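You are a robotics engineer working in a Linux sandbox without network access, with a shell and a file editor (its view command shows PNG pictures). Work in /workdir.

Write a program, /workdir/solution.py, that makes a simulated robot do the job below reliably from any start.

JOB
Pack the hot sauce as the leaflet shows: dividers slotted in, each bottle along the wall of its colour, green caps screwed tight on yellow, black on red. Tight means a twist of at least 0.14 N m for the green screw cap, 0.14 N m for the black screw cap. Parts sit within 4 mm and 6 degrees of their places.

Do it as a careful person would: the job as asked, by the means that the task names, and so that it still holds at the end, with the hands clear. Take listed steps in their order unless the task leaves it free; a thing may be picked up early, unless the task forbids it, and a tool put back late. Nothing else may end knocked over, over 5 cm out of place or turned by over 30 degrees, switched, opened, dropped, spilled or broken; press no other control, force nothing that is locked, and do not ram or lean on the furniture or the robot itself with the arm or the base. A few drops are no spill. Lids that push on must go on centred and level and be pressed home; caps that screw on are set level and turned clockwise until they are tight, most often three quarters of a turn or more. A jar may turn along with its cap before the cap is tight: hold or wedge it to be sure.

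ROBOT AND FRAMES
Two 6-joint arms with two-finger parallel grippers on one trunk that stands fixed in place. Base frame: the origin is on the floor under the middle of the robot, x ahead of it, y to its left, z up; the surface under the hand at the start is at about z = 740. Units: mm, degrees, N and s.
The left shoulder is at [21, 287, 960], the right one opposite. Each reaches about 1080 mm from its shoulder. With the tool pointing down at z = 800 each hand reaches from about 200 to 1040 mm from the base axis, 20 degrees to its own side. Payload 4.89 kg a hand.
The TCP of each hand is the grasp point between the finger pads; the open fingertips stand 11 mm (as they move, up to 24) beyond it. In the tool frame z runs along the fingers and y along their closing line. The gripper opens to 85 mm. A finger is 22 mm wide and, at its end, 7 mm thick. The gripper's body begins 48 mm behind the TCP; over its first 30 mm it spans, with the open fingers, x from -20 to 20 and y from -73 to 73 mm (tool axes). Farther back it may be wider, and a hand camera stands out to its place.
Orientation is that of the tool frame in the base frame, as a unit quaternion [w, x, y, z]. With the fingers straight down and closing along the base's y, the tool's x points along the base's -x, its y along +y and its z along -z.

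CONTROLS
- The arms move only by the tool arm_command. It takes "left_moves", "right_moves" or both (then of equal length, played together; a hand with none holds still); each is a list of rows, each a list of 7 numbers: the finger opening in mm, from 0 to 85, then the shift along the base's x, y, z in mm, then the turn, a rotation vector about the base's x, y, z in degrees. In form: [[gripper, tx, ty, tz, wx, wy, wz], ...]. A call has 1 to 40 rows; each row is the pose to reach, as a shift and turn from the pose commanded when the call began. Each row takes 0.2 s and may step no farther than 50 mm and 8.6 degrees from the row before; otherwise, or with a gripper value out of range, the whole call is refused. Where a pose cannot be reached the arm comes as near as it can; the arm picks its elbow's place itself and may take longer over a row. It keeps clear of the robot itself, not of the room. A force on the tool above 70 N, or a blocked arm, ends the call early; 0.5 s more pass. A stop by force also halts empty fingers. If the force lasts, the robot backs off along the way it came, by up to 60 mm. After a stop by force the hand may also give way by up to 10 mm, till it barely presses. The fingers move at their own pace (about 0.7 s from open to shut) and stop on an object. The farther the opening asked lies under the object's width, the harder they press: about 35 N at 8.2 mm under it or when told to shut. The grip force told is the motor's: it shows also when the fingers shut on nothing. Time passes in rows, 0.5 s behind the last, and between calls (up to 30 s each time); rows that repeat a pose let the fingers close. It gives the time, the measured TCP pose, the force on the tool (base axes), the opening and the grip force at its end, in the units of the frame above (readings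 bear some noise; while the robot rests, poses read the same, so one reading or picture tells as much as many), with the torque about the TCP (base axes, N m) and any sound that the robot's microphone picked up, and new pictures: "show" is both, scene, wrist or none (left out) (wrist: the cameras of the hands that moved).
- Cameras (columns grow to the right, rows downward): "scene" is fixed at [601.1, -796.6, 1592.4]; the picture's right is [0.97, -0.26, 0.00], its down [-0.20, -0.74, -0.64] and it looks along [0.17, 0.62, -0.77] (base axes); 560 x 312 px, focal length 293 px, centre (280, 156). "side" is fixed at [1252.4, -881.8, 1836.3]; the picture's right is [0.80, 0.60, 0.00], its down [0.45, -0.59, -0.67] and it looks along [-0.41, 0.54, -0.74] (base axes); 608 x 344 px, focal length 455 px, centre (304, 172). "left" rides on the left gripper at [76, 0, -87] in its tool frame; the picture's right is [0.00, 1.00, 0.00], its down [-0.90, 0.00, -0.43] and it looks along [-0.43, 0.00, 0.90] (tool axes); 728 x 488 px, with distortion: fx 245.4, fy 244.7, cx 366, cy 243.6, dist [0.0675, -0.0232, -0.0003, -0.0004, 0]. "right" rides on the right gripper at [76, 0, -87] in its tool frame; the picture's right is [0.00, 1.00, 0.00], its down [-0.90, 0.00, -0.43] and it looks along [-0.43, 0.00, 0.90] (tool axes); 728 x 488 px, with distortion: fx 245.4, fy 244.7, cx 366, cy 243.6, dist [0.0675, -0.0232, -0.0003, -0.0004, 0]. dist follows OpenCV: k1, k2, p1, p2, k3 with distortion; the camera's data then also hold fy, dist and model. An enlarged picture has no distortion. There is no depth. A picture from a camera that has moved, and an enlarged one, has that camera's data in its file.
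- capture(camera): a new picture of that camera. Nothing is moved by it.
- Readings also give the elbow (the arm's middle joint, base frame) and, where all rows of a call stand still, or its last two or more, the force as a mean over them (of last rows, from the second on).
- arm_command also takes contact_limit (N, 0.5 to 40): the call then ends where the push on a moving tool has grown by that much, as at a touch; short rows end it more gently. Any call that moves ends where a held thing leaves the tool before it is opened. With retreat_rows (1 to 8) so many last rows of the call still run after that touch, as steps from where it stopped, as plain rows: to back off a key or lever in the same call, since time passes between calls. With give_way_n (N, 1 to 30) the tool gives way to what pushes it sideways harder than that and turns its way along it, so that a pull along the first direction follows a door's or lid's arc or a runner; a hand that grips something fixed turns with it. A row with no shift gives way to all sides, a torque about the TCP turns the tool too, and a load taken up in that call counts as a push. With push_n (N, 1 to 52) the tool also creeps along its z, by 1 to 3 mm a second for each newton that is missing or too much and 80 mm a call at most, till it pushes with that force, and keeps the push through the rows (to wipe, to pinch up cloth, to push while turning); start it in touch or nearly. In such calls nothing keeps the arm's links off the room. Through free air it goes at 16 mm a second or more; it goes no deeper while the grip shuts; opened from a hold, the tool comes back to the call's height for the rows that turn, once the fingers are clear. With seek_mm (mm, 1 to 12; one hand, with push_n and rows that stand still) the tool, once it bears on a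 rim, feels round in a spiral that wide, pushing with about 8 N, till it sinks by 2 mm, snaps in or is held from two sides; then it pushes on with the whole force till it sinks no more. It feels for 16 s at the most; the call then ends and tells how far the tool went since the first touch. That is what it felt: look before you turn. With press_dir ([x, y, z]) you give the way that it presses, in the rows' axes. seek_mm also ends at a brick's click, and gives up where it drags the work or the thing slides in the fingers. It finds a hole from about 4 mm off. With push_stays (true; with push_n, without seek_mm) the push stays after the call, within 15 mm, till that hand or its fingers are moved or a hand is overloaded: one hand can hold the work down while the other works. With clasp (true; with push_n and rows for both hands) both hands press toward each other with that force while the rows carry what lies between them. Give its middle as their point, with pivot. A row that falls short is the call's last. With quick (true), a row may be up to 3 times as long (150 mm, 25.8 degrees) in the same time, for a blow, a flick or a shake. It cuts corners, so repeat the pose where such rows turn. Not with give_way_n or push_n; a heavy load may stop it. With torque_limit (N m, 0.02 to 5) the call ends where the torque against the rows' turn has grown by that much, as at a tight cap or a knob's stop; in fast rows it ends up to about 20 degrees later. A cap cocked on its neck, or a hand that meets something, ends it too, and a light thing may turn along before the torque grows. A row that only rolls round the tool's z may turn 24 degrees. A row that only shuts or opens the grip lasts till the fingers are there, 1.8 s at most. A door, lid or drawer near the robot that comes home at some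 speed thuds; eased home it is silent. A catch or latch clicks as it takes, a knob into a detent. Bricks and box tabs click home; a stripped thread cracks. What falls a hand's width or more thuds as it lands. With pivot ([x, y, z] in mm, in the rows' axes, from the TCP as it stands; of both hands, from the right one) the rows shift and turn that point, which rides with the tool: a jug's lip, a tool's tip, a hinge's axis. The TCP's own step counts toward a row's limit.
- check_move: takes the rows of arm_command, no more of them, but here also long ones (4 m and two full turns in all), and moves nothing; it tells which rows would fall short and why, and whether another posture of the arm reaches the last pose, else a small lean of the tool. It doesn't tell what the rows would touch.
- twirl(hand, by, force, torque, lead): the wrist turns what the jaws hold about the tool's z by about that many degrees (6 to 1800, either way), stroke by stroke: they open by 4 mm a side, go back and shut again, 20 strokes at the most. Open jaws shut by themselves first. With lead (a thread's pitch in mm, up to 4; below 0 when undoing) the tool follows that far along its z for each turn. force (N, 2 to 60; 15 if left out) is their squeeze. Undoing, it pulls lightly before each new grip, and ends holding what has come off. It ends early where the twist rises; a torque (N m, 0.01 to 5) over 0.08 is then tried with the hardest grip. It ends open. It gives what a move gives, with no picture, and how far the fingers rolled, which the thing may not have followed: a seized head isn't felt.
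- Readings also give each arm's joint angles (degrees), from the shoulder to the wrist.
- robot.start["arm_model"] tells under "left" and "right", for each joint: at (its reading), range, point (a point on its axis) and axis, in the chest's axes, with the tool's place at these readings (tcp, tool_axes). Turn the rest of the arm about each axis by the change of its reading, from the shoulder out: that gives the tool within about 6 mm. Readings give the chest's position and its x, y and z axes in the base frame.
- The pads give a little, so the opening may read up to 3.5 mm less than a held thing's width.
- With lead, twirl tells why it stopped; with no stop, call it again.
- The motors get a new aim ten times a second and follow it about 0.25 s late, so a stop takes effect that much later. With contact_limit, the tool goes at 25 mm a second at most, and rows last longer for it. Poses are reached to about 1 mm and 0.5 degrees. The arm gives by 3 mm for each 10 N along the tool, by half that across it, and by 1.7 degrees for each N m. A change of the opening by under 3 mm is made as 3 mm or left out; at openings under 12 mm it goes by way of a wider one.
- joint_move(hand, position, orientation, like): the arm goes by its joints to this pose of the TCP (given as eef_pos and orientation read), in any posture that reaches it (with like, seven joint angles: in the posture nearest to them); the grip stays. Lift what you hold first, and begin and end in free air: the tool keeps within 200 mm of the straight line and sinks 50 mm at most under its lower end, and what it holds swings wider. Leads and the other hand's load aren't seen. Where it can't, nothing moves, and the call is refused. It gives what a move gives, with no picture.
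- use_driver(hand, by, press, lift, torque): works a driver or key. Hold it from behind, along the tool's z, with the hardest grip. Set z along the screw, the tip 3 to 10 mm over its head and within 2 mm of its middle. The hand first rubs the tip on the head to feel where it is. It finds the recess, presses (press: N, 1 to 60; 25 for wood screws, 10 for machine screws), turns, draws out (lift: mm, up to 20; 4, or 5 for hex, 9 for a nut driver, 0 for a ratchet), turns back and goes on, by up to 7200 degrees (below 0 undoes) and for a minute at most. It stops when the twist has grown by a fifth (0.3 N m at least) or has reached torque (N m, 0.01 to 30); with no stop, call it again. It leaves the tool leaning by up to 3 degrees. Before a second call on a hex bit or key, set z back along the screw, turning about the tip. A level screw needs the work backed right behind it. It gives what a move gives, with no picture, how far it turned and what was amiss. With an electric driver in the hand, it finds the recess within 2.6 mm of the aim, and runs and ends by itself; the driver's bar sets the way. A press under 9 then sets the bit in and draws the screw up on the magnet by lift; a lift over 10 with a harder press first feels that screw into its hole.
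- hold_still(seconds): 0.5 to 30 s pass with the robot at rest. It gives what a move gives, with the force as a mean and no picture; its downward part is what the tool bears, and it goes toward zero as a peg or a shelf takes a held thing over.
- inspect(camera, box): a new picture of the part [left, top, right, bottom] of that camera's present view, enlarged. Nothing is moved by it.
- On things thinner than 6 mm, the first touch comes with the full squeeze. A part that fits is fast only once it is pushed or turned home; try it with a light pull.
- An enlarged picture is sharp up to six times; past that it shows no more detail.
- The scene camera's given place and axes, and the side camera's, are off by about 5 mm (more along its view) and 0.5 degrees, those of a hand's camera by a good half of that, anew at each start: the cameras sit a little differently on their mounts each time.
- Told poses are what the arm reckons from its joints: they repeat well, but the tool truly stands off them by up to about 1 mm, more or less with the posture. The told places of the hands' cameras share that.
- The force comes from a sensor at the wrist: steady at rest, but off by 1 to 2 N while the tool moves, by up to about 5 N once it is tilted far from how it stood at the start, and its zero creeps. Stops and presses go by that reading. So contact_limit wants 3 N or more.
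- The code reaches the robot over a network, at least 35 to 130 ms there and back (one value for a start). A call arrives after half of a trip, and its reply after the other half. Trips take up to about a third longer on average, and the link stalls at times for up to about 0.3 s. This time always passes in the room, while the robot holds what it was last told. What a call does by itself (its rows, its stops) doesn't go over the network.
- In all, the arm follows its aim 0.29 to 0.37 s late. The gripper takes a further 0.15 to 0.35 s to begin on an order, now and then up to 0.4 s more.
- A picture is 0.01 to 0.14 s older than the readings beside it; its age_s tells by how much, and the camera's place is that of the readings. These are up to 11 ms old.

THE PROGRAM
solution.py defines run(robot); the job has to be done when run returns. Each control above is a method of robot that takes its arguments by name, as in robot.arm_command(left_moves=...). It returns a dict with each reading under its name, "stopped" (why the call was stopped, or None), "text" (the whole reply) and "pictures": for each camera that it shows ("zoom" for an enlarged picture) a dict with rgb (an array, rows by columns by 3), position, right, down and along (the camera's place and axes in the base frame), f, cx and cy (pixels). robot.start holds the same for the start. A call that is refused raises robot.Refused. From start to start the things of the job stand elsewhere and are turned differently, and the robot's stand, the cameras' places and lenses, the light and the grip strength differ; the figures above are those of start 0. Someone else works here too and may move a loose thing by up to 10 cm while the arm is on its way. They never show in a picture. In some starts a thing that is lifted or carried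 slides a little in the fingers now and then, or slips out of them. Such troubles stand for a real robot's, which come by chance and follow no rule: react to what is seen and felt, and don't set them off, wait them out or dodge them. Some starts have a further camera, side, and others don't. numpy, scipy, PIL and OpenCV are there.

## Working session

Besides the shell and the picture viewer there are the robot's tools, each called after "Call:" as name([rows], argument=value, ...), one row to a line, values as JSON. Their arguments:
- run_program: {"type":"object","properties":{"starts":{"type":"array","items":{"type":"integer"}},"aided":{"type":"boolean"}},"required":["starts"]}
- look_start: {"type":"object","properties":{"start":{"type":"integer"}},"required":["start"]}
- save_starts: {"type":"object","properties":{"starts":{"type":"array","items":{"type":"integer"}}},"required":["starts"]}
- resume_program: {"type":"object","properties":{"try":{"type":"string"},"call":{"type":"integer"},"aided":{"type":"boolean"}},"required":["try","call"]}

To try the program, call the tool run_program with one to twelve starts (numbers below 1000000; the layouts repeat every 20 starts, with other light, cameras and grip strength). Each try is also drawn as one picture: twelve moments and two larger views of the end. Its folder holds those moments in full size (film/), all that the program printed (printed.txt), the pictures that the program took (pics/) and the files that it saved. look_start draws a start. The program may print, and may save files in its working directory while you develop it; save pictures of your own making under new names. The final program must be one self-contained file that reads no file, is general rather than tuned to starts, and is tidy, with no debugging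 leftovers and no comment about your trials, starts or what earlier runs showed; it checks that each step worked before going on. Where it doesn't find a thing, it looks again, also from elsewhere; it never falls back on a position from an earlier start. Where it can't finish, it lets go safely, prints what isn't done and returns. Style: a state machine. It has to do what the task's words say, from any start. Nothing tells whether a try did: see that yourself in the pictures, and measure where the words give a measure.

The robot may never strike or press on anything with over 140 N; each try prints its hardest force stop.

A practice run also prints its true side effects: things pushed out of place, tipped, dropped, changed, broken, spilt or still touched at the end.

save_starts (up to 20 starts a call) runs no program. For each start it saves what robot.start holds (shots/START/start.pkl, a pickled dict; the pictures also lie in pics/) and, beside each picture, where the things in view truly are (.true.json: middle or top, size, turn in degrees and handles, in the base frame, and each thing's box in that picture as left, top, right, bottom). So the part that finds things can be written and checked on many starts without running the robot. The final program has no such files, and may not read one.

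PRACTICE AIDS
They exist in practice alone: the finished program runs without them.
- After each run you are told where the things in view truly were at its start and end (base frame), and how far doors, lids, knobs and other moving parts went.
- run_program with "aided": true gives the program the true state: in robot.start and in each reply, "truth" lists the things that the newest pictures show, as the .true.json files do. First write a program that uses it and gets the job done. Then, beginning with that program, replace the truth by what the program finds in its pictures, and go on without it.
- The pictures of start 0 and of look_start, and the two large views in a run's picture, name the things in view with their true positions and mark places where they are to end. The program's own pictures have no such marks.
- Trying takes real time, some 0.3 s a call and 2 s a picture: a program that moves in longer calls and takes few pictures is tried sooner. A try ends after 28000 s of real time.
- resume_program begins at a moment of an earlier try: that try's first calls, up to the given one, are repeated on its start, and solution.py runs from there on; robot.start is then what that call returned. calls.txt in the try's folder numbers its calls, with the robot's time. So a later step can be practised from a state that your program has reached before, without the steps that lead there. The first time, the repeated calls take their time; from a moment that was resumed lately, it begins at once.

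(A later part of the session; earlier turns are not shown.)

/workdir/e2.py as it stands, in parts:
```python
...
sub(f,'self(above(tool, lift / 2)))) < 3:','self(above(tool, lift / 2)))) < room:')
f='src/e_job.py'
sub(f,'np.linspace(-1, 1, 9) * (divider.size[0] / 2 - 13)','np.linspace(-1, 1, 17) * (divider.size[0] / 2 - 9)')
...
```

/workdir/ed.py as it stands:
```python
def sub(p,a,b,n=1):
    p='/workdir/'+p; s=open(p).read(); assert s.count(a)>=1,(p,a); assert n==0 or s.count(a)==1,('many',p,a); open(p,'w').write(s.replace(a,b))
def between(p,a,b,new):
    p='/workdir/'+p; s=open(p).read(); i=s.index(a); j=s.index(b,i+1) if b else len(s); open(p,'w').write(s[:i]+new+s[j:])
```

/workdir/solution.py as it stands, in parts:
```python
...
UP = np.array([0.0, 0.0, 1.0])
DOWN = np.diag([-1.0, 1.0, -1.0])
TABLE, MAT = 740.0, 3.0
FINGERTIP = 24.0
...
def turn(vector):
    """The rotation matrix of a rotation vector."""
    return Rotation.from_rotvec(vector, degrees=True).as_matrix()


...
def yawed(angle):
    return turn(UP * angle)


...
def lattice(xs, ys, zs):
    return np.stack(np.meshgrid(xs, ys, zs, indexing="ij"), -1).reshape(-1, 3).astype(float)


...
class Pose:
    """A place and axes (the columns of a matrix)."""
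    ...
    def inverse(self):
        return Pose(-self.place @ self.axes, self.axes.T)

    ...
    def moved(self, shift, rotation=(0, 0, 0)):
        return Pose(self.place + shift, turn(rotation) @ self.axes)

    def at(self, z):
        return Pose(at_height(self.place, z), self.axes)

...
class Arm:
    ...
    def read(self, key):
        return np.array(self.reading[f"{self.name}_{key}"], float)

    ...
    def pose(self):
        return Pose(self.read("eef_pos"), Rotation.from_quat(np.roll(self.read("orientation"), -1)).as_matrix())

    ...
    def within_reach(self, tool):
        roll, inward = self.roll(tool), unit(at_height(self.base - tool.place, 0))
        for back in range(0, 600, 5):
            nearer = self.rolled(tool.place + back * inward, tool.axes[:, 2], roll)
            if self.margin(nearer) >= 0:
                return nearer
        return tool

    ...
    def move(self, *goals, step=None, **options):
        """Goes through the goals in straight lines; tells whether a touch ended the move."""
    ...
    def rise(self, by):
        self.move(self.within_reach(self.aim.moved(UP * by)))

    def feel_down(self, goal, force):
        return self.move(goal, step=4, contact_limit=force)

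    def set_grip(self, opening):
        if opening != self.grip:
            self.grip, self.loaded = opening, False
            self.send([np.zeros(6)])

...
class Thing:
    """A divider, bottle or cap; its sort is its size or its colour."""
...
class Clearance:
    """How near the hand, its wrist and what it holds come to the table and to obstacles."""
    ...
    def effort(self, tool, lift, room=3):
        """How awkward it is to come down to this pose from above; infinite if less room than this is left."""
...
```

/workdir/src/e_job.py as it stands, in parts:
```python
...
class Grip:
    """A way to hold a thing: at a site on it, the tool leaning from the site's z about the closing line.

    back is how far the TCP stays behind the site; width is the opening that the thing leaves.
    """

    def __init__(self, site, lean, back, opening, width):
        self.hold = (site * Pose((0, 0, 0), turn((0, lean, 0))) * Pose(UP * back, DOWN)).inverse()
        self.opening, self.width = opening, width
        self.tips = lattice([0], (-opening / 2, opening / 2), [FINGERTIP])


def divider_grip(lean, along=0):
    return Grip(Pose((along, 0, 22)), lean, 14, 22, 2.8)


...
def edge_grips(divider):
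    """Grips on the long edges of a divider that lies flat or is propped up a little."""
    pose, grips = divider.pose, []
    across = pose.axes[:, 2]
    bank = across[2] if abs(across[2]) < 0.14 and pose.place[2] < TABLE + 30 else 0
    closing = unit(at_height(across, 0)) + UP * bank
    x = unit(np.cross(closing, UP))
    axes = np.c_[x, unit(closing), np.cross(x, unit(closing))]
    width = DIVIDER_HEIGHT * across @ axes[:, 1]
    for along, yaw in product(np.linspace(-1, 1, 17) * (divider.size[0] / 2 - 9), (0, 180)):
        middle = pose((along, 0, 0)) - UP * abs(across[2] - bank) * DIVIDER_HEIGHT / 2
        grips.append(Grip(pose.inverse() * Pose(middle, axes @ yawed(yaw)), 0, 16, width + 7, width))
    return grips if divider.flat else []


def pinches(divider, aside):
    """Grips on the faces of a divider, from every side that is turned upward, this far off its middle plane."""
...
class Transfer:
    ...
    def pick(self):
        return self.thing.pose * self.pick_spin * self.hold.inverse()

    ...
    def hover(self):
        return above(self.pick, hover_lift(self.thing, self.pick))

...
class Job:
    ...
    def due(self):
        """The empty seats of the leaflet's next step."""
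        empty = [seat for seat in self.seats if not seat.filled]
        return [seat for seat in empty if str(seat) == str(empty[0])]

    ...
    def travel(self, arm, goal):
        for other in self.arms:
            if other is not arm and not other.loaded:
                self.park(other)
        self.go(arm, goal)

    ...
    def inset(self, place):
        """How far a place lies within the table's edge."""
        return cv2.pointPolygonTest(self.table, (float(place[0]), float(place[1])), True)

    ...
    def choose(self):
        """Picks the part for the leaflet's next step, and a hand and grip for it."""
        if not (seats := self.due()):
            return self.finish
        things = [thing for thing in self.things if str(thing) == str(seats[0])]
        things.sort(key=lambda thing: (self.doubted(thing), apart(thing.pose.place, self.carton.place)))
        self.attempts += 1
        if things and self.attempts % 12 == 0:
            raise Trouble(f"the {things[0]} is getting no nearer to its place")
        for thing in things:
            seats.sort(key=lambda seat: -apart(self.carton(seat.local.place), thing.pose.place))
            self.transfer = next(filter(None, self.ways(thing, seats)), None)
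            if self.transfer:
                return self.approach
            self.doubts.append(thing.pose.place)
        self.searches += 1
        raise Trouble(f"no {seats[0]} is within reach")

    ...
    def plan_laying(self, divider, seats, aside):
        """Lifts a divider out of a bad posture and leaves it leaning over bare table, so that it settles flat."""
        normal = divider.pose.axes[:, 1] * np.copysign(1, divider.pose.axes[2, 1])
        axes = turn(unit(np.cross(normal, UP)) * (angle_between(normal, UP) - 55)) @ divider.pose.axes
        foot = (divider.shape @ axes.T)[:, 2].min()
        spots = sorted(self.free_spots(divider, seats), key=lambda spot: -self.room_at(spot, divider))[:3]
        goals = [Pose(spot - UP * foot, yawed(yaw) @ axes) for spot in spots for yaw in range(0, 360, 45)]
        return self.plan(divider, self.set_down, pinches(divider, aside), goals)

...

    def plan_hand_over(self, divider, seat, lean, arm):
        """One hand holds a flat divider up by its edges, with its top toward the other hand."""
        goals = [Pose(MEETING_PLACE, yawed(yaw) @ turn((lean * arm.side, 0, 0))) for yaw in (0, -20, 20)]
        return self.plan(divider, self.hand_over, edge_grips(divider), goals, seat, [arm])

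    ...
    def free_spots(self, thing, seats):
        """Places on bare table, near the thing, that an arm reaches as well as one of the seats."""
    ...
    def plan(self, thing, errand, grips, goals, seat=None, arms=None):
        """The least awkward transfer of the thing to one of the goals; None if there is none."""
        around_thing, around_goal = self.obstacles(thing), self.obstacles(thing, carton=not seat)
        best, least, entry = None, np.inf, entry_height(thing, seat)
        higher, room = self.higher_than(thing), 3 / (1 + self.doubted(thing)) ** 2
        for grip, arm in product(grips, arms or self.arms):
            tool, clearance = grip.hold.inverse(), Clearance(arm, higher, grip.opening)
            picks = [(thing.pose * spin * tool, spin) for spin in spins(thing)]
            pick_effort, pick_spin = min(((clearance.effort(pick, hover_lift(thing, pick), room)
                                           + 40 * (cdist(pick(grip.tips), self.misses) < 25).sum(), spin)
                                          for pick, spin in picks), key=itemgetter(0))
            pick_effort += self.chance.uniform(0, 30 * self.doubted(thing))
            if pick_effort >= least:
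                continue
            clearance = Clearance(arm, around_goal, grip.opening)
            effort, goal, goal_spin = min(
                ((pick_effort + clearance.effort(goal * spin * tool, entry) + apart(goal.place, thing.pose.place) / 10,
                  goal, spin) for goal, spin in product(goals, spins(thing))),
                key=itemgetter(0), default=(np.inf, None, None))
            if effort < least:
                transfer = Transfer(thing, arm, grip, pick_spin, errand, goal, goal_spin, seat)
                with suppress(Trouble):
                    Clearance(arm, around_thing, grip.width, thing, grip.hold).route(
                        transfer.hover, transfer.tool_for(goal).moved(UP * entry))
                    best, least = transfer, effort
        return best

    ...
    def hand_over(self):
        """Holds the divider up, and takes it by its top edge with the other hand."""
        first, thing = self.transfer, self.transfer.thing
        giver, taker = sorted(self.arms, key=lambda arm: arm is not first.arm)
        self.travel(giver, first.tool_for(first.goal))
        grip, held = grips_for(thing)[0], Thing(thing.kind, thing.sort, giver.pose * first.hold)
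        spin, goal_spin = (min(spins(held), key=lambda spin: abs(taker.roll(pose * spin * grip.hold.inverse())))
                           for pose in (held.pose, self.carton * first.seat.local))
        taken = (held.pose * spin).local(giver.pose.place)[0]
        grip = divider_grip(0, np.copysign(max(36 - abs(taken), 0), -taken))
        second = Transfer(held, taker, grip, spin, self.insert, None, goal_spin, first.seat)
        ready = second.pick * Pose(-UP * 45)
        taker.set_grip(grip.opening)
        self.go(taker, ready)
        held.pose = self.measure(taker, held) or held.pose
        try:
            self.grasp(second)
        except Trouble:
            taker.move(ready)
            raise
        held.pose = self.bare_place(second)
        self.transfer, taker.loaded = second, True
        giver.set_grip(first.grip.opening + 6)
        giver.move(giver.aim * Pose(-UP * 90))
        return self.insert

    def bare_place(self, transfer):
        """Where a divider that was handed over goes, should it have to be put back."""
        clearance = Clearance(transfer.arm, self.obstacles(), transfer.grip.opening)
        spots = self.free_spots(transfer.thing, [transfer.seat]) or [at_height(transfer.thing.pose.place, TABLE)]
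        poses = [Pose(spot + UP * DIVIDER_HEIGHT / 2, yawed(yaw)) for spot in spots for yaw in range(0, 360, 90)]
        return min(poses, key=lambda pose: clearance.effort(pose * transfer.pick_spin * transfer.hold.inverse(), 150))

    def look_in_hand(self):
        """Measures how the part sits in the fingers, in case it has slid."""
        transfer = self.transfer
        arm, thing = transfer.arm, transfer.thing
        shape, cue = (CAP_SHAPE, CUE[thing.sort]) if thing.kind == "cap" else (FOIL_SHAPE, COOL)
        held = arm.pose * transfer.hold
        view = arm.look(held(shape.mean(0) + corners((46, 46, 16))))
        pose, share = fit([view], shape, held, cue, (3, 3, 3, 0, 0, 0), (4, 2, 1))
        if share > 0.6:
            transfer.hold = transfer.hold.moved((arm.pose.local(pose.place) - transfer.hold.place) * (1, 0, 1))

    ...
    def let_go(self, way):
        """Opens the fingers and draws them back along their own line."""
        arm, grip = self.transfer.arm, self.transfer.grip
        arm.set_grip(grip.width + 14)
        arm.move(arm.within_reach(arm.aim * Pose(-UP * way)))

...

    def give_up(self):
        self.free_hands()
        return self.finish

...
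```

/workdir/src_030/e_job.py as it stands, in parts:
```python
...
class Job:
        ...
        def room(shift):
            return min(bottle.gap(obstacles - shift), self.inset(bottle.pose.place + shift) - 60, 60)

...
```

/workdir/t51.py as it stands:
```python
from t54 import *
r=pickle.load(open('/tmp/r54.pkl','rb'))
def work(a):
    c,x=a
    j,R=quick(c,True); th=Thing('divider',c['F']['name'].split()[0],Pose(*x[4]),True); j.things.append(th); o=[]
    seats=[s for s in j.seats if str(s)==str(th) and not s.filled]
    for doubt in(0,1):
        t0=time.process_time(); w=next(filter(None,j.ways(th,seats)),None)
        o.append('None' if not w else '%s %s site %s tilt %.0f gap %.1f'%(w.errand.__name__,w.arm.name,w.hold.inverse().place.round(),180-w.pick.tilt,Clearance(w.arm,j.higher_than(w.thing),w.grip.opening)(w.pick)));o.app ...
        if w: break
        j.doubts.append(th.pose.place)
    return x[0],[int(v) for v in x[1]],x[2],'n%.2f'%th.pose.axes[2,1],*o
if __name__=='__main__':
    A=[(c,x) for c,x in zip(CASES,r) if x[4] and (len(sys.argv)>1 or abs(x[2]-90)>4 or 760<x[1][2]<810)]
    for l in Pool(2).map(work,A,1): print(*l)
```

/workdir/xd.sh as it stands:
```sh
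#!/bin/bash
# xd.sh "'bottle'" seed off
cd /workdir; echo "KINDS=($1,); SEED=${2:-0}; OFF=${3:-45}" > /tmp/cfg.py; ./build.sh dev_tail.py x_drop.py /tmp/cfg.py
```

View /workdir/runs/050_start43/film.png

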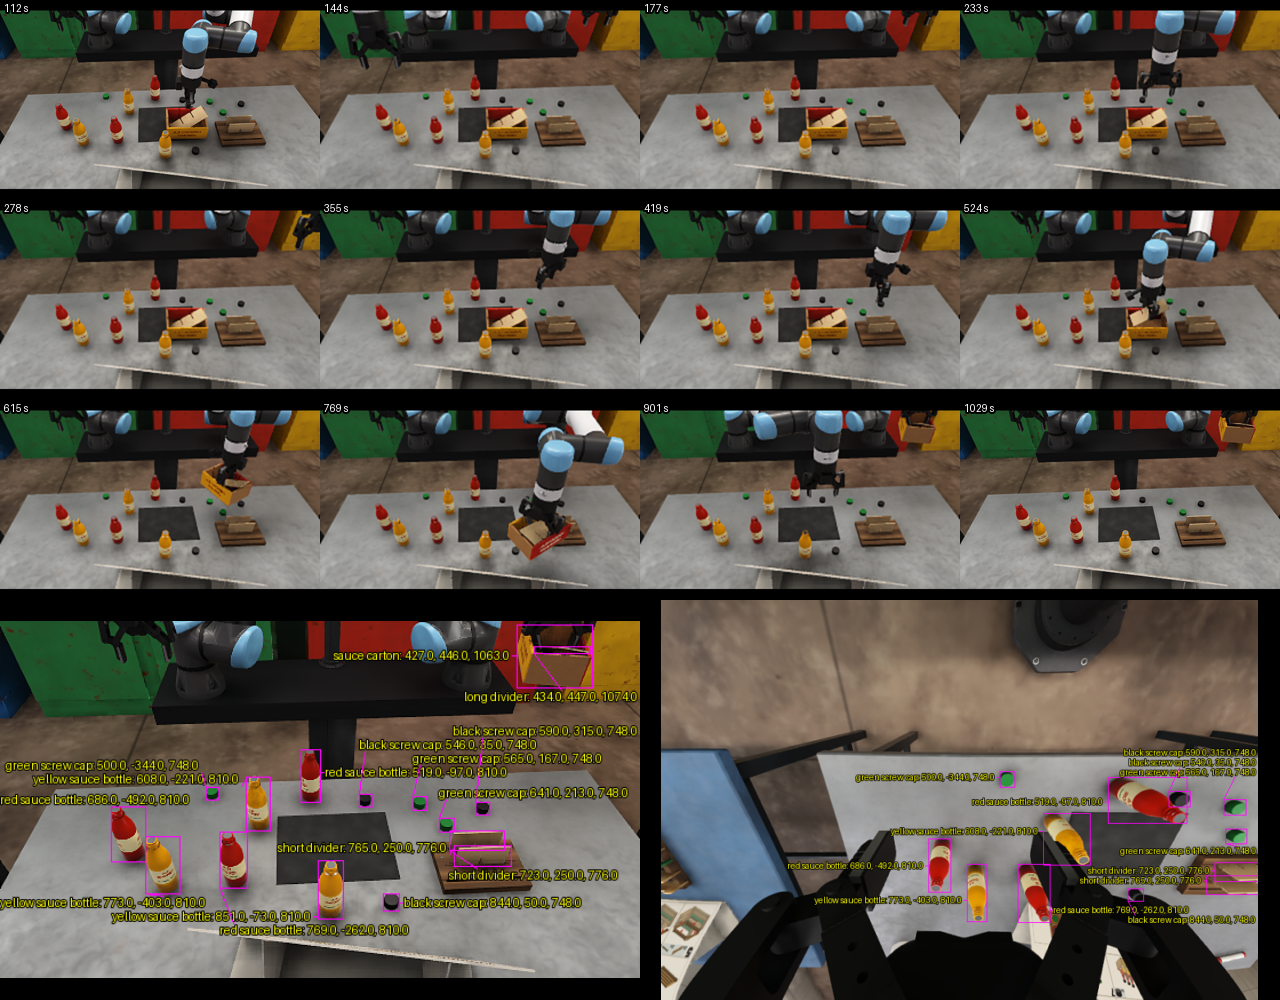

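```bash
cd /workdir && python3 - <<'E'
from ed import *
P='src/e_job.py'
between(P,'    back is how far the TCP stays behind the site;','def divider_grip','''    back is how far the TCP stays behind the site; width is the opening that the thing leaves;
    effort is what speaks against the grip itself.
    """

    def __init__(self, site, lean, back, opening, width, effort=0):
        self.hold = (site * Pose((0, 0, 0), turn((0, lean, 0))) * Pose(UP * back, DOWN)).inverse()
        self.opening, self.width, self.release, self.effort = opening, width, min(width + 14, opening), effort
        self.tips = lattice([0], (-opening / 2, opening / 2), [FINGERTIP])


''')
sub(P,'''        grips.append(Grip(pose.inverse() * Pose(middle, axes @ yawed(yaw)), 0, 16, width + 7, width))''','''        site = pose.inverse() * Pose(middle, axes @ yawed(yaw))
        grips.append(Grip(site, 0, 16, width + 7, width, 0.6 * abs(abs(along) - 42)))''')
sub(P,'"""Grips on the long edges of a divider that lies flat or is propped up a little."""','"""Grips on the long edges of a flat divider; the best leave its middle free for the other hand."""')
sub(P,'pick_effort += self.chance.uniform','pick_effort += grip.effort + self.chance.uniform')
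sub(P,'arm.set_grip(grip.width + 14)','arm.set_grip(grip.release)')
sub(P,'''        held.pose = self.bare_place(second)
''','')
sub(P,'Thing(thing.kind, thing.sort, giver.pose * first.hold)','Thing(thing.kind, thing.sort, giver.pose * first.hold, examined=True)')
between(P,'    def bare_place(self','    def look_in_hand','')
between(P,'        if self.transfer:\n            self.doubts.append','    def give_up','''        if transfer := self.transfer:
            self.misses = np.vstack([self.misses, transfer.pick(transfer.grip.tips)])
        with suppress(Trouble):
            self.free_hands()
        if transfer:
            self.doubts.append(transfer.thing.pose.place)
        return self.survey if self.carton else self.get_bearings

    def put_back(self):
        """Lowers what a hand holds to where it came from; a divider that had fallen goes onto bare table."""
        transfer = self.transfer
        arm, thing = transfer.arm, transfer.thing
        if thing.kind == "divider" and thing.examined:
            clearance, tool = Clearance(arm, self.obstacles(), 85), transfer.pick_spin * transfer.hold.inverse()
            thing.pose = min(self.resting_poses(thing, thing.pose.axes, self.due()), default=thing.pose,
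                             key=lambda pose: clearance.effort(pose * tool, 150))
        try:
            arm.rise(70)
            self.travel(arm, arm.within_reach(transfer.hover.moved(UP * 70)))
            arm.move(transfer.hover)
            arm.feel_down(transfer.pick, 5)
        except Trouble:
            if arm.loaded:
                arm.feel_down(arm.aim.at(TABLE), 5)

    def free_hands(self):
        for arm in self.arms:
            if arm.loaded:
                with suppress(Trouble):
                    self.put_back()
            if arm.grip == 0 and arm.read("opening") > 1:
                arm.set_grip(max(self.transfer.grip.release, float(arm.read("opening")) + 6))
            if arm.aim.place[2] < 1000:
                arm.rise(60)

''')
between(P,'        foot = (divider.shape @ axes.T)','    def plan_hand_over','''        return self.plan(divider, self.set_down, pinches(divider, aside), self.resting_poses(divider, axes, seats))

    def resting_poses(self, divider, axes, seats):
        """Poses with this slant in which a divider touches bare table, where there is most room."""
        foot, obstacles = (divider.shape @ axes.T)[:, 2].min(), self.obstacles(divider)[:, :2]
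        spots = sorted(self.free_spots(divider, seats),
                       key=lambda spot: -min(cdist([spot[:2]], obstacles).min(), self.inset(spot), 130))
        return [Pose(spot - UP * foot, yawed(yaw) @ axes) for spot in spots[:5] for yaw in range(0, 360, 60)]

''')
E
python3 t51.py; ./xd.sh "'divider'" 0 -10; echo "DROPPED.update({0:1,1:1,2:1})" >> solution.py
```

```text
031_start0 [812, 144, 781] 56 n0.79 insert left site [ 0.  0. 36.] tilt 57 gap 11.8 0s
032_start24 [805, 210, 755] 104 n0.97 hand_over left site [-70.   8.  -2.] tilt 0 gap 16.1 0s
032_start24 [800, 197, 754] 101 n0.98 hand_over left site [-61.  10.  -2.] tilt 0 gap 11.5 0s
032_start24 [805, 194, 753] 101 n0.98 hand_over left site [-61.  10.  -2.] tilt 0 gap 10.5 0s
033_start0 [807, 140, 777] 84 n0.90 hand_over left site [-49.  11.   1.] tilt 0 gap 29.9 0s
033_start13 [785, 189, 780] 42 n0.67 set_down left site [74.  0. 35.] tilt 45 gap 16.9 3s
033_start24 [802, 208, 754] 108 n0.95 hand_over left site [-53.   6.  -2.] tilt 0 gap 11.6 0s
033_start24 [749, 175, 755] 109 n0.95 hand_over left site [35.  6. -2.] tilt 0 gap 13.9 0s
037_start3 [728, 35, 812] 28 n-0.03 insert left site [ 0.  0. 36.] tilt 28 gap 34.5 0s
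037_start5 [709, -1, 812] 28 n-0.00 insert left site [-4.  0. 36.] tilt 13 gap 16.0 0s
038_start43 [721, 35, 783] 92 n0.90 None 2s hand_over left site [-41.  13.  -1.] tilt 0 gap 0.9 0s
041_start1 [720, 29, 801] 56 n0.27 set_down right site [-56.   0.  29.] tilt 17 gap 22.9 6s
041_start10 [716, 276, 778] 94 n0.90 hand_over left site [15. 12. -1.] tilt 0 gap 15.4 0s
041_start43 [768, 162, 820] 25 n0.00 insert left site [ 4.  0. 36.] tilt 10 gap 25.5 0s
041_start6 [639, 103, 783] 15 n0.24 set_down left site [-69.   0.  36.] tilt 16 gap 15.2 2s
041_start9 [627, 49, 801] 54 n-0.28 set_down right site [56.  0. 18.] tilt 18 gap 16.4 7s
042_start43 [770, 162, 820] 25 n0.03 insert left site [ 4.  0. 36.] tilt 10 gap 37.3 0s
042_start6 [637, 98, 783] 10 n-0.13 set_down left site [-69.   0.  36.] tilt 10 gap 19.9 2s
042_start6 [532, 195, 752] 109 n0.95 hand_over left site [-45.   5.  -2.] tilt 0 gap 17.5 0s
1949 solution.py
```

Call:
resume_program(try="038_start43", call=57, aided=true)

```text
start 43: the program ran to its end; ended at 717 s after 314 calls; force stops 0; side effects: none; picture: runs/051_start43/film.png
truly, at the start (base frame, mm): sauce carton middle [722.0, 25.0, 777.0], turned 87.0 degrees; long divider middle [807.0, 250.0, 776.0], turned -90.0 degrees; short divider middle [765.0, 250.0, 776.0], turned -90.0 degrees; short divider middle [723.0, 250.0, 776.0], turned -90.0 degrees; yellow sauce bottle middle [608.0, -221.0, 810.0], turned 57.0 degrees; yellow sauce bottle middle [773.0, -403.0, 810.0], turned -55.0 degrees; yellow sauce bottle middle [851.0, -73.0, 810.0], turned 108.0 degrees; red sauce bottle middle [686.0, -492.0, 810.0], turned 27.0 degrees; red sauce bottle middle [519.0, -97.0, 810.0], turned 24.0 degrees; red sauce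 bottle middle [769.0, -262.0, 810.0], turned 63.0 degrees; green screw cap middle [641.0, 213.0, 748.0], turned 118.0 degrees; green screw cap middle [500.0, -344.0, 748.0], turned 93.0 degrees; green screw cap middle [565.0, 167.0, 748.0], turned 148.0 degrees; black screw cap middle [844.0, 50.0, 748.0], turned -109.0 degrees; black screw cap middle [546.0, 35.0, 748.0], turned -122.0 degrees; black screw cap middle [590.0, 315.0, 748.0], turned 170.0 degrees
truly, at the end (base frame, mm): sauce carton middle [723.0, 27.0, 777.0], turned 87.0 degrees; long divider middle [723.0, 27.0, 779.0], turned 87.0 degrees; short divider middle [724.0, 52.0, 779.0], turned -3.0 degrees; short divider middle [722.0, 2.0, 779.0], turned -3.0 degrees; yellow sauce bottle middle [608.0, -221.0, 810.0], turned 57.0 degrees; yellow sauce bottle middle [773.0, -403.0, 810.0], turned -55.0 degrees; yellow sauce bottle middle [851.0, -73.0, 810.0], turned 108.0 degrees; red sauce bottle middle [686.0, -492.0, 810.0], turned 27.0 degrees; red sauce bottle middle [519.0, -97.0, 810.0], turned 24.0 degrees; red sauce bottle middle [769.0, -262.0, 810.0], turned 63.0 degrees; green screw cap middle [641.0, 213.0, 748.0], turned 118.0 degrees; green screw cap middle [500.0, -344.0, 748.0], turned 93.0 degrees; green screw cap middle [565.0, 167.0, 748.0], turned 148.0 degrees; black screw cap middle [844.0, 50.0, 748.0], turned -109.0 degrees; black screw cap middle [546.0, 35.0, 748.0], turned -122.0 degrees; black screw cap middle [590.0, 315.0, 748.0], turned 170.0 degrees
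```

```bash
cd /workdir && ls && cat build.sh && wc -l src/*.py && cat dev_tail.py
```

```text
aid_base.py
build.sh
calib.pkl
collect.py
dev_tail.py
ds.py
e1.py
e2.py
ed.py
fallen.pkl
lib0.py
mont.py
pics
runs
safe_030.py
sd.py
shots
sm.py
solution.py
src
src_030
src_043
start0
t1.py
t10.py
t2.py
t20.py
t21.py
t22.py
t23.py
t24.py
t25.py
t26.py
t27.py
t28.py
t29.py
t3.py
t30.py
t31.py
t32.py
t33.py
t34.py
t35.py
t36.py
t37.py
t38.py
t39.py
t4.py
t40.py
t41.py
t42.py
t43.py
t44.py
t45.py
t46.py
t47.py
t48.py
t49.py
t5.py
t50.py
t51.py
t52.py
t53.py
t54.py
t55.py
t56.py
t57.py
t58.py
t59.py
t6.py
t60.py
t61.py
t62.py
t63.py
t7.py
t8.py
t9.py
t_col.py
truth_all.py
tv.py
v
x_caps.py
x_div.py
x_drop.py
x_tight.py
xb.sh
xd.sh
#!/bin/bash
cd /workdir; cat src/[a-z]_*.py > solution.py; for f in "$@"; do cat $f >> solution.py; done; python3 -c "import ast;ast.parse(open('solution.py').read())" && wc -l solution.py
  136 src/a_base.py
  199 src/b_see.py
  379 src/c_find.py
  259 src/d_move.py
  860 src/e_job.py
 1833 total


# ---- DEV ONLY
import time as _t, traceback as _tb
np.set_printoptions(suppress=True, precision=1, linewidth=200)
_LOG=open('log.txt','w')
def L(*a): print(*a,file=_LOG,flush=True)
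class Proxy:
    def __init__(s,r): s.r=r; s.start=r.start; s.Refused=r.Refused; s.truth=r.start.get('truth') or []; s.n=0; s.pics=0; s.t=0
    def __getattr__(s,k):
        f=getattr(s.r,k)
        def g(**kw):
            s.n+=1; r=f(**kw); s.t=r.get('time_s',s.t)
            if r.get('pictures'):
                s.pics+=1
                if r.get('truth') is not None: s.truth=r['truth']
            if 'heard' in r['text']: L('   heard',[l for l in r['text'].split('\n') if 'heard' in l])
            return r
        return g
def TN(name,p):
    T=[t for t in PX.truth if name in t['name']]
    return min(T,key=lambda t:np.linalg.norm(np.array(t['centre'])-p)) if T else None
def ERR(name,pose):
    t=TN(name,pose.place)
    return '' if t is None else f"err {pose.place-t['centre']} yaw {wrap(pose.yaw-t['yaw'],180):.1f} ttilt {t['tilt']}"
def hook(cls,name,after,before=None):
    f=getattr(cls,name) if not isinstance(cls,dict) else cls[name]
    def g(*a,**k):
        if before: before(*a,**k)
        r=f(*a,**k)
        if after: after(r,*a,**k)
        return r
    g.__name__=name
    if isinstance(cls,dict): cls[name]=g
    else: setattr(cls,name,g)
LAST={}
hook(globals(),'fit',lambda r,*a,**k:LAST.update(q=round(float(r[1]),2)))
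def _st(n):
    hook(Job,n,None,lambda j:LAST.update(state=n) or L(f'[{PX.n} t{PX.t:.0f} p{PX.pics} cpu{_t.process_time():.0f}] {n}',j.problem if n=='recover' else ''))
for n in 'get_bearings survey find_dividers look_into_carton find_fallen_dividers choose approach examine take push hand_over set_down insert check_seat set_on screw tighten recover give_up finish'.split(): _st(n)
def _things(r,j,*a):
    L('   carton',j.carton.place,round(j.carton.yaw,1),'things',[f'{t} {t.pose.place.round()} {t.pose.tilt:.0f}' for t in j.things])
hook(Job,'find_dividers',_things)
hook(Job,'find_fallen_dividers',lambda r,j:L('   fallen',[(str(t),t.pose.place.round(),round(t.pose.tilt),ERR('divider',t.pose)) for t in j.things if t.examined]))
hook(Job,'push',lambda r,j:L('   pushed',j.pushes[-1][1],'to',j.transfer.thing.pose.place))
def _plan(r,j):
    t=j.transfer
    if r.__name__=='approach': L('   plan',t.thing,t.thing.pose.place,t.arm.name,'lean %.0f'%angle_between(t.pick.axes[:,2],-UP),'roll %.0f'%t.arm.roll(t.pick),'->',t.errand.__name__,t.seat.local.place if t.seat else (t.goal.place,round(t.goal.tilt)))
hook(Job,'choose',_plan)
hook(Job,'measure',lambda r,j,arm,th:L('   measure',th,LAST['q'],None if r is None else (r.place-th.pose.place,ERR(th.kind,r))))
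hook(Job,'examine',lambda r,j:L('   examined',j.transfer.thing.pose.place,round(j.transfer.thing.pose.tilt),ERR(j.transfer.thing.kind,j.transfer.thing.pose)))
hook(Job,'look_at_carton',lambda r,j,*a:L('   carton',LAST['q'],ERR('carton',j.carton)))
hook(Job,'look_in_hand',lambda r,j:L('   inhand',LAST['q'],j.transfer.hold.place-j.transfer.grip.hold.place,ERR(j.transfer.thing.kind,j.transfer.arm.pose*j.transfer.hold)))
hook(Arm,'feel_down',lambda r,a,g,f:L('   feel',r,'at',a.pose.place,'above goal %.1f'%(a.pose.place[2]-g.place[2])))
hook(Job,'twist',lambda r,j,*a,**k:L('   twist',a,k,'-> %.0f'%(LAST['roll']-j.transfer.arm.roll(j.transfer.arm.pose)),r,'z %.1f'%j.transfer.arm.pose.place[2],'F',j.transfer.arm.read('force'),'Tz %.3f'%j.transfer.arm.read('torque')[2]),lambda j,*a,**k:LAST.update(roll=j.transfer.arm.roll(j.transfer.arm.pose)))
hook(Arm,'set_grip',lambda r,a,o:L('   held %.1f %.0f'%(a.read('opening'),a.read('grasp_force')),a.read('force')) if o==0 else None)
hook(Arm,'press',lambda r,a,g:L('   press F',a.read('force'),'at',a.pose.place,'Tz %.3f'%a.read('torque')[2]))
def evaluate():
    T=PX.r.capture(camera='scene').get('truth')
    if not T: return
    c=[t for t in T if 'carton' in t['name']][0]; C=Pose(c['centre'],yawed(c['yaw'])); o=[]; bad=0
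    for s in leaflet():
        K=[t for t in T if s.sort in t['name'] and s.kind in t['name']]
        if not K: o.append('?'); continue
        t=min(K,key=lambda t:np.linalg.norm(C.local(t['centre'])-s.local.place)); e=C.local(t['centre'])-s.local.place
        o.append('%.1f,%.1f,%.1f'%tuple(e)+(' t%d'%t['tilt'] if t['tilt'] else '')); bad+=np.linalg.norm(e)>3.5
    L('EVAL bad',bad,'|'.join(o))
hook(Job,'in_sight',lambda r,j,a,t:L('   in sight',t,r))
import pickle as _pk
META={}; JOB=None
def _look(v,arm,*a):
    META[PX.n]=dict(hand=arm.name,opening=v.opening,tool=(arm.pose.place,arm.pose.axes),mount=arm.camera.mount.copy(),truth=PX.truth,state=LAST.get('state'),
        carton=None if JOB is None or JOB.carton is None else (JOB.carton.place,JOB.carton.axes))
    L('   pic',PX.n,arm.name,arm.pose.place.round()) if LAST.get('state') not in('get_bearings','survey') else None
hook(Arm,'look',_look)
def run(robot):
    global PX,JOB
    PX=Proxy(robot); JOB=j=Job(PX)
    try: j.run()
    except Exception: L(_tb.format_exc()); print('CRASH',_tb.format_exc()[-600:])
    evaluate()
    _pk.dump((META,{a.name:(a.camera.mount,a.camera.tint) for a in j.arms}),open('meta.pkl','wb'))
    L(f'end calls {PX.n} t {PX.t} pics {PX.pics}')
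```

```bash
cd /workdir && cat src/a_base.py src/b_see.py
```

```text
"""Packs the hot sauce: dividers into the carton, bottles into the cells, caps screwed tight.

Lengths are in mm, angles in degrees, forces in N, all in the robot's base frame.
"""
from contextlib import suppress
from functools import cache
from itertools import product, takewhile
from operator import itemgetter

import cv2
import numpy as np
from scipy import ndimage
from scipy.linalg import block_diag
from scipy.spatial import ConvexHull
from scipy.spatial.distance import cdist
from scipy.spatial.transform import Rotation

HANDS = ("left", "right")
UP = np.array([0.0, 0.0, 1.0])
DOWN = np.diag([-1.0, 1.0, -1.0])
TABLE, MAT = 740.0, 3.0
FINGERTIP = 24.0

CARTON = np.array([166.0, 115.0, 68.0])
CARTON_FLOOR = 4.0
CELL = 51.0
RACK = np.array([178.0, 130.0, 18.0])
RACK_FLOOR = 4.0
DIVIDER_LENGTH = {"long": 158.0, "short": 107.0}
DIVIDER_HEIGHT, DIVIDER_THICKNESS = 64.0, 3.0
BOTTLE_HEIGHT, BOTTLE_RADIUS = 140.0, 22.5
CAP_HEIGHT, CAP_RADIUS, CAP_TRAVEL = 17.0, 15.0, 4.0
CAP_FOR = {"red": "black", "yellow": "green"}


def turn(vector):
    """The rotation matrix of a rotation vector."""
    return Rotation.from_rotvec(vector, degrees=True).as_matrix()


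def turn_vector(matrix):
    return Rotation.from_matrix(matrix).as_rotvec(degrees=True)


def yawed(angle):
    return turn(UP * angle)


def heading(vector):
    return np.degrees(np.arctan2(vector[1], vector[0]))


def wrap(angle, period=360.0):
    return (angle + period / 2) % period - period / 2


def unit(vector):
    return vector / max(np.linalg.norm(vector), 1e-9)


def angle_between(a, b):
    return np.degrees(np.arccos(np.clip(unit(a) @ unit(b), -1, 1)))


def at_height(point, z):
    return np.array([point[0], point[1], z], float)


def apart(a, b):
    """The distance of two points as seen from above."""
    return np.hypot(a[0] - b[0], a[1] - b[1])


def lattice(xs, ys, zs):
    return np.stack(np.meshgrid(xs, ys, zs, indexing="ij"), -1).reshape(-1, 3).astype(float)


def corners(size):
    return lattice(*[(-s / 2, s / 2) for s in size])


def rings(*radius_and_height, count=36):
    a = np.linspace(0, 2 * np.pi, count, endpoint=False)
    return np.vstack([np.c_[r * np.cos(a), r * np.sin(a), np.full(count, z)]
                      for r, z in radius_and_height])


# Convex shapes about each thing's middle.
CARTON_SHAPE = corners(CARTON)
BOTTLE_BODY = rings((22.5, -70), (22.5, 15), (19.5, 33), (13, 48), count=24)
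BOTTLE_SHAPE = np.vstack([BOTTLE_BODY, rings((11.5, 70), count=24)])
FOIL_SHAPE = rings((8.27, 70.0))
CAP_SHAPE = rings((14.85, -8.5), (14.7, 7.5), (13.8, 8.5))
DIVIDER_SHAPE = {size: corners((length, DIVIDER_THICKNESS, DIVIDER_HEIGHT))
                 for size, length in DIVIDER_LENGTH.items()}


class Pose:
    """A place and axes (the columns of a matrix)."""

    def __init__(self, place, axes=np.eye(3)):
        self.place, self.axes = np.array(place, float), np.array(axes, float)

    def __call__(self, points):
        return np.asarray(points, float) @ self.axes.T + self.place

    def __mul__(self, other):
        return Pose(self(other.place), self.axes @ other.axes)

    def inverse(self):
        return Pose(-self.place @ self.axes, self.axes.T)

    def local(self, points):
        return (np.asarray(points, float) - self.place) @ self.axes

    def moved(self, shift, rotation=(0, 0, 0)):
        return Pose(self.place + shift, turn(rotation) @ self.axes)

    def at(self, z):
        return Pose(at_height(self.place, z), self.axes)

    @property
    def yaw(self):
        return heading(self.axes[:, 0])

    @property
    def tilt(self):
        return angle_between(self.axes[:, 2], UP)


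AS_IT_IS, TURNED_OVER = Pose((0, 0, 0)), Pose((0, 0, 0), DOWN)


def lying(place, yaw):
    """The pose of a thing on its side, with its top toward this heading."""
    return Pose(place, yawed(yaw) @ turn((0, 90, 0)))


# ---------------------------------------------------------------- pictures

WARM, COOL = np.array([1.0, 0.0, -1.0]), np.array([-1.0, 0.0, 1.0])
GREEN, DARK, PALE = np.array([-1.0, 1.0, 0.0]), np.full(3, -0.5), np.array([1.5, 0.0, -0.75])


class Camera:
    """What is learnt about a hand's camera: its colour cast and how it sits on its mount."""

    def __init__(self):
        self.tint = np.ones(3)
        self.mount = np.zeros(6)


class View:
    """A picture of a hand's camera."""

    def __init__(self, picture, camera, opening):
        self.camera, self.opening = camera, opening
        self.raw = np.asarray(picture["rgb"])[..., :3]
        axes = np.stack([picture[k] for k in ("right", "down", "along")], 1)
        self.told = Pose(picture["position"], Rotation.from_matrix(axes).as_matrix())
        self.focal = np.array([picture["f"], picture.get("fy", picture["f"])], float)
        self.centre = np.array([picture["cx"], picture["cy"]], float)
        self.radial = np.array(picture.get("dist", (0, 0))[:2], float)
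        self.size = np.array(self.raw.shape[1::-1])
        self._rgb = None

    @property
    def eye(self):
        return self.told * Pose(self.camera.mount[:3], turn(self.camera.mount[3:]))

    @property
    def rgb(self):
        """The picture without its colour cast, scaled so that the table is near 1."""
        if self._rgb is None:
            rgb = cv2.GaussianBlur(self.raw.astype(np.float32), (0, 0), 0.7)
            self._rgb = rgb / np.float32(self.camera.tint)
        return self._rgb

    def rays(self, points):
        local = self.eye.local(points)
        return local[..., :2] / np.maximum(local[..., 2:], 1.0)

    def to_pixels(self, rays):
        square = np.minimum((rays ** 2).sum(-1, keepdims=True), 2.9)
        bend = 1 + square * (self.radial[0] + square * self.radial[1])
        return rays * bend * self.focal + self.centre

    def pixels(self, points):
        return self.to_pixels(self.rays(points))

    def shows(self, rays):
        """Which rays lie in the picture and pass the gripper."""
        pixels, across, down = self.to_pixels(rays), np.abs(rays[..., 0]), rays[..., 1]
        inside = ((pixels > 1) & (pixels < self.size - 2)).all(-1) & ((rays ** 2).sum(-1) < 2.9)
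        before_fingers = down < 0.04 + 0.55 * np.maximum(0, across - 0.45)
        between_fingers = (across < (self.opening / 2 - 4) / 128) & (down < 0.55)
        return inside & (before_fingers | between_fingers)

    def sample(self, image, pixels):
        pixels = np.float32(pixels)
        return cv2.remap(image, pixels[..., 0], pixels[..., 1], cv2.INTER_LINEAR,
                         borderMode=cv2.BORDER_REPLICATE)

    def colours(self, points):
        """The colours at points of the room, and which of the points are in sight."""
        rays = self.rays(points)
        shape = rays.shape[:-1]
        pixels = self.to_pixels(rays).reshape(shape[0], -1, 2)
        return self.sample(self.rgb, pixels).reshape(*shape, 3), self.shows(rays)

    def beside(self, solids):
        """A picture that is 0 where one of the convex solids shows, else 1."""
        free = np.ones(self.raw.shape[:2], np.uint8)
        for solid in solids:
            pixels = np.clip(self.pixels(solid), -3000, 3000)
            cv2.fillConvexPoly(free, cv2.convexHull(np.int32(np.round(pixels))), 0)
        return np.float32(cv2.erode(free, np.ones((5, 5), np.uint8)))

    def depths(self, skin):
        """A picture of how far along the view the nearest of these surface points lies."""
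        image = np.full(self.raw.shape[:2], 1e4, np.float32)
        points = zip(self.eye.local(skin)[:, 2], self.pixels(skin))
        for depth, pixel in sorted(points, key=itemgetter(0), reverse=True):
            if depth > 40:
                cv2.circle(image, [int(value) for value in pixel], int(4.5 * self.focal[0] / depth), depth, -1)
        return image


def has_colour(rgb, colour):
    r, g, b = rgb[..., 0], rgb[..., 1], rgb[..., 2]
    if colour == "red":
        return (r > 0.3) & (g < 0.5 * r) & (b < 0.5 * r)
    if colour == "yellow":
        return (r > 0.4) & (g > 0.55 * r) & (g < 0.95 * r) & (b < 0.33 * r)
    if colour == "green":
        return (g > 0.2) & (g > 1.35 * r) & (g > 1.2 * b)
    if colour == "tan":
        return (r > 0.4) & (g > 0.6 * r) & (g < 0.95 * r) & (b > 0.33 * r) & (b < 0.8 * r)
    if colour == "card":
        return (r > 0.45) & (g > 0.74 * r) & (g < 1.03 * r) & (b > 0.36 * r) & (b < 0.8 * r)
    if colour == "cream":
        return (r > 0.6) & (g > 0.85 * r) & (b > 0.5 * r) & (b < 0.88 * r)
    brightest = rgb.max(-1)
    if colour == "table":
        return (rgb.min(-1) > 0.84 * brightest) & (brightest > 0.5)
    return rgb.min(-1) > 0.75 * brightest - 0.03


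def silhouette(view, shape, pose):
    """Points along the outline that a convex shape has in a view, and its direction there, in the shape's frame."""
    order = cv2.convexHull(np.float32(view.rays(pose(shape))), returnPoints=False)[:, 0]
    spacing = max(np.ptp(shape, axis=0).max() / 40, 1.5)
    own, along = [], []
    for a, b in zip(shape[order], shape[np.roll(order, -1)]):
        length = np.linalg.norm(b - a)
        count = max(round(length / spacing), 3 if length > 2.9 else 1)
        own += [a + (b - a) * (k + 1) / (count + 1) for k in range(count)]
        along += [unit(b - a)] * count
    return np.array(own), np.array(along)


class Outline:
    """Where a view shows the edge of a convex shape, searched near where it is expected."""

    def __init__(self, view, free, shape, pose, cue, reach):
        own, along = silhouette(view, shape, pose)
        rays = view.rays(pose(own))
        keep = view.shows(rays) & (view.sample(free, view.to_pixels(rays)[None])[0] > 0.5)
        self.view, self.own, self.share = view, own[keep], keep.mean()
        if not keep.any():
            return
        pixels = view.pixels(pose(self.own))
        tangent = view.pixels(pose(self.own + 0.5 * along[keep])) - pixels
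        tangent /= np.linalg.norm(tangent, axis=1, keepdims=True) + 1e-9
        self.normal = np.c_[tangent[:, 1], -tangent[:, 0]]
        self.scale = view.eye.local(pose(self.own))[:, 2] / view.focal[0]
        half = int(np.clip(reach / np.median(self.scale), 2, 60)) + 2
        steps = np.arange(-half, half + 1)
        line = pixels[:, None] + steps[:, None] * self.normal[:, None]
        level = sum(view.sample(view.rgb, line + k * tangent[:, None]) for k in (-1, 0, 1)) @ cue / 3
        fall = level[:, :-2] - level[:, 2:]
        steep = ndimage.gaussian_filter1d(np.tanh(2 * level) if cue is WARM else level, 1.2, 1, 1)
        nearness = 1 - 0.4 * (steps[1:-1] / half) ** 2
        best = np.clip((-steep[:, 1:-1] * nearness).argmax(1), 1, fall.shape[1] - 2)
        window = np.clip(best[:, None] + np.arange(-2, 3), 0, fall.shape[1] - 1)
        weight = np.maximum(np.take_along_axis(fall, window, 1), 0) ** 2 + 1e-9
        offset = (steps[1:-1][window] * weight).sum(1) / weight.sum(1)
        self.found = pixels + offset[:, None] * self.normal
        self.clear = np.sqrt(weight.max(1)) > 0.04

    def misses(self, pose):
        """How far each edge point lies from the shape's outline at this pose."""
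        gap = self.view.pixels(pose(self.own)) - self.found
        return (gap * self.normal).sum(1) * self.scale * self.clear


def fit(views, shape, pose, cue, freedom, reaches, hiders=(), cameras=()):
    """Moves a convex shape until its outline lies on the edges in the views.

    freedom is how far the pose may be off in its three shifts and turns; the mounts of the
    given cameras are fitted along with it. Gives the pose and the share of outline that agrees.
    """
    spread = np.concatenate([freedom] + [[3, 3, 3, 0.4, 0.4, 0.4]] * len(cameras))
    free = np.flatnonzero(spread)
    change = np.concatenate([np.zeros(6)] + [camera.mount for camera in cameras])

    def apply(values):
        change[free] = values * spread[free]
        for k, camera in enumerate(cameras, 1):
            camera.mount = change[6 * k:6 * k + 6].copy()
        return pose.moved(change[:3], change[3:6])

    def misses(values):
        trial = apply(values)
        return np.concatenate([outline.misses(trial) for outline in outlines])

    values, identity = change[free] / spread[free], np.eye(len(free))
    masks = [view.beside(hiders) for view in views]
    for reach in reaches:
        outlines = [Outline(*pair, shape, apply(values), cue, reach) for pair in zip(views, masks)]
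        outlines = [outline for outline in outlines if len(outline.own) >= 6]
        if not outlines:
            return pose, 0.0
        noise = np.concatenate([0.3 + o.scale for o in outlines])
        base = misses(values)
        slopes = np.stack([misses(values + 0.01 * row) - base for row in identity], 1) / 0.01
        step = np.zeros(len(free))
        for tolerance in np.geomspace(reach, max(reach / 8, 0.4), 8):
            weight = 1 / (1 + ((base + slopes @ step) / tolerance) ** 2) ** 2 / noise ** 2 / 4
            weighted = slopes.T * weight
            step = -np.linalg.solve(weighted @ slopes + identity, weighted @ base + values)
        values = values + step
    result = apply(values)
    agree = np.concatenate([o.clear & (np.abs(o.misses(result)) < 0.4 + o.scale) for o in outlines])
    return result, agree.mean()
```

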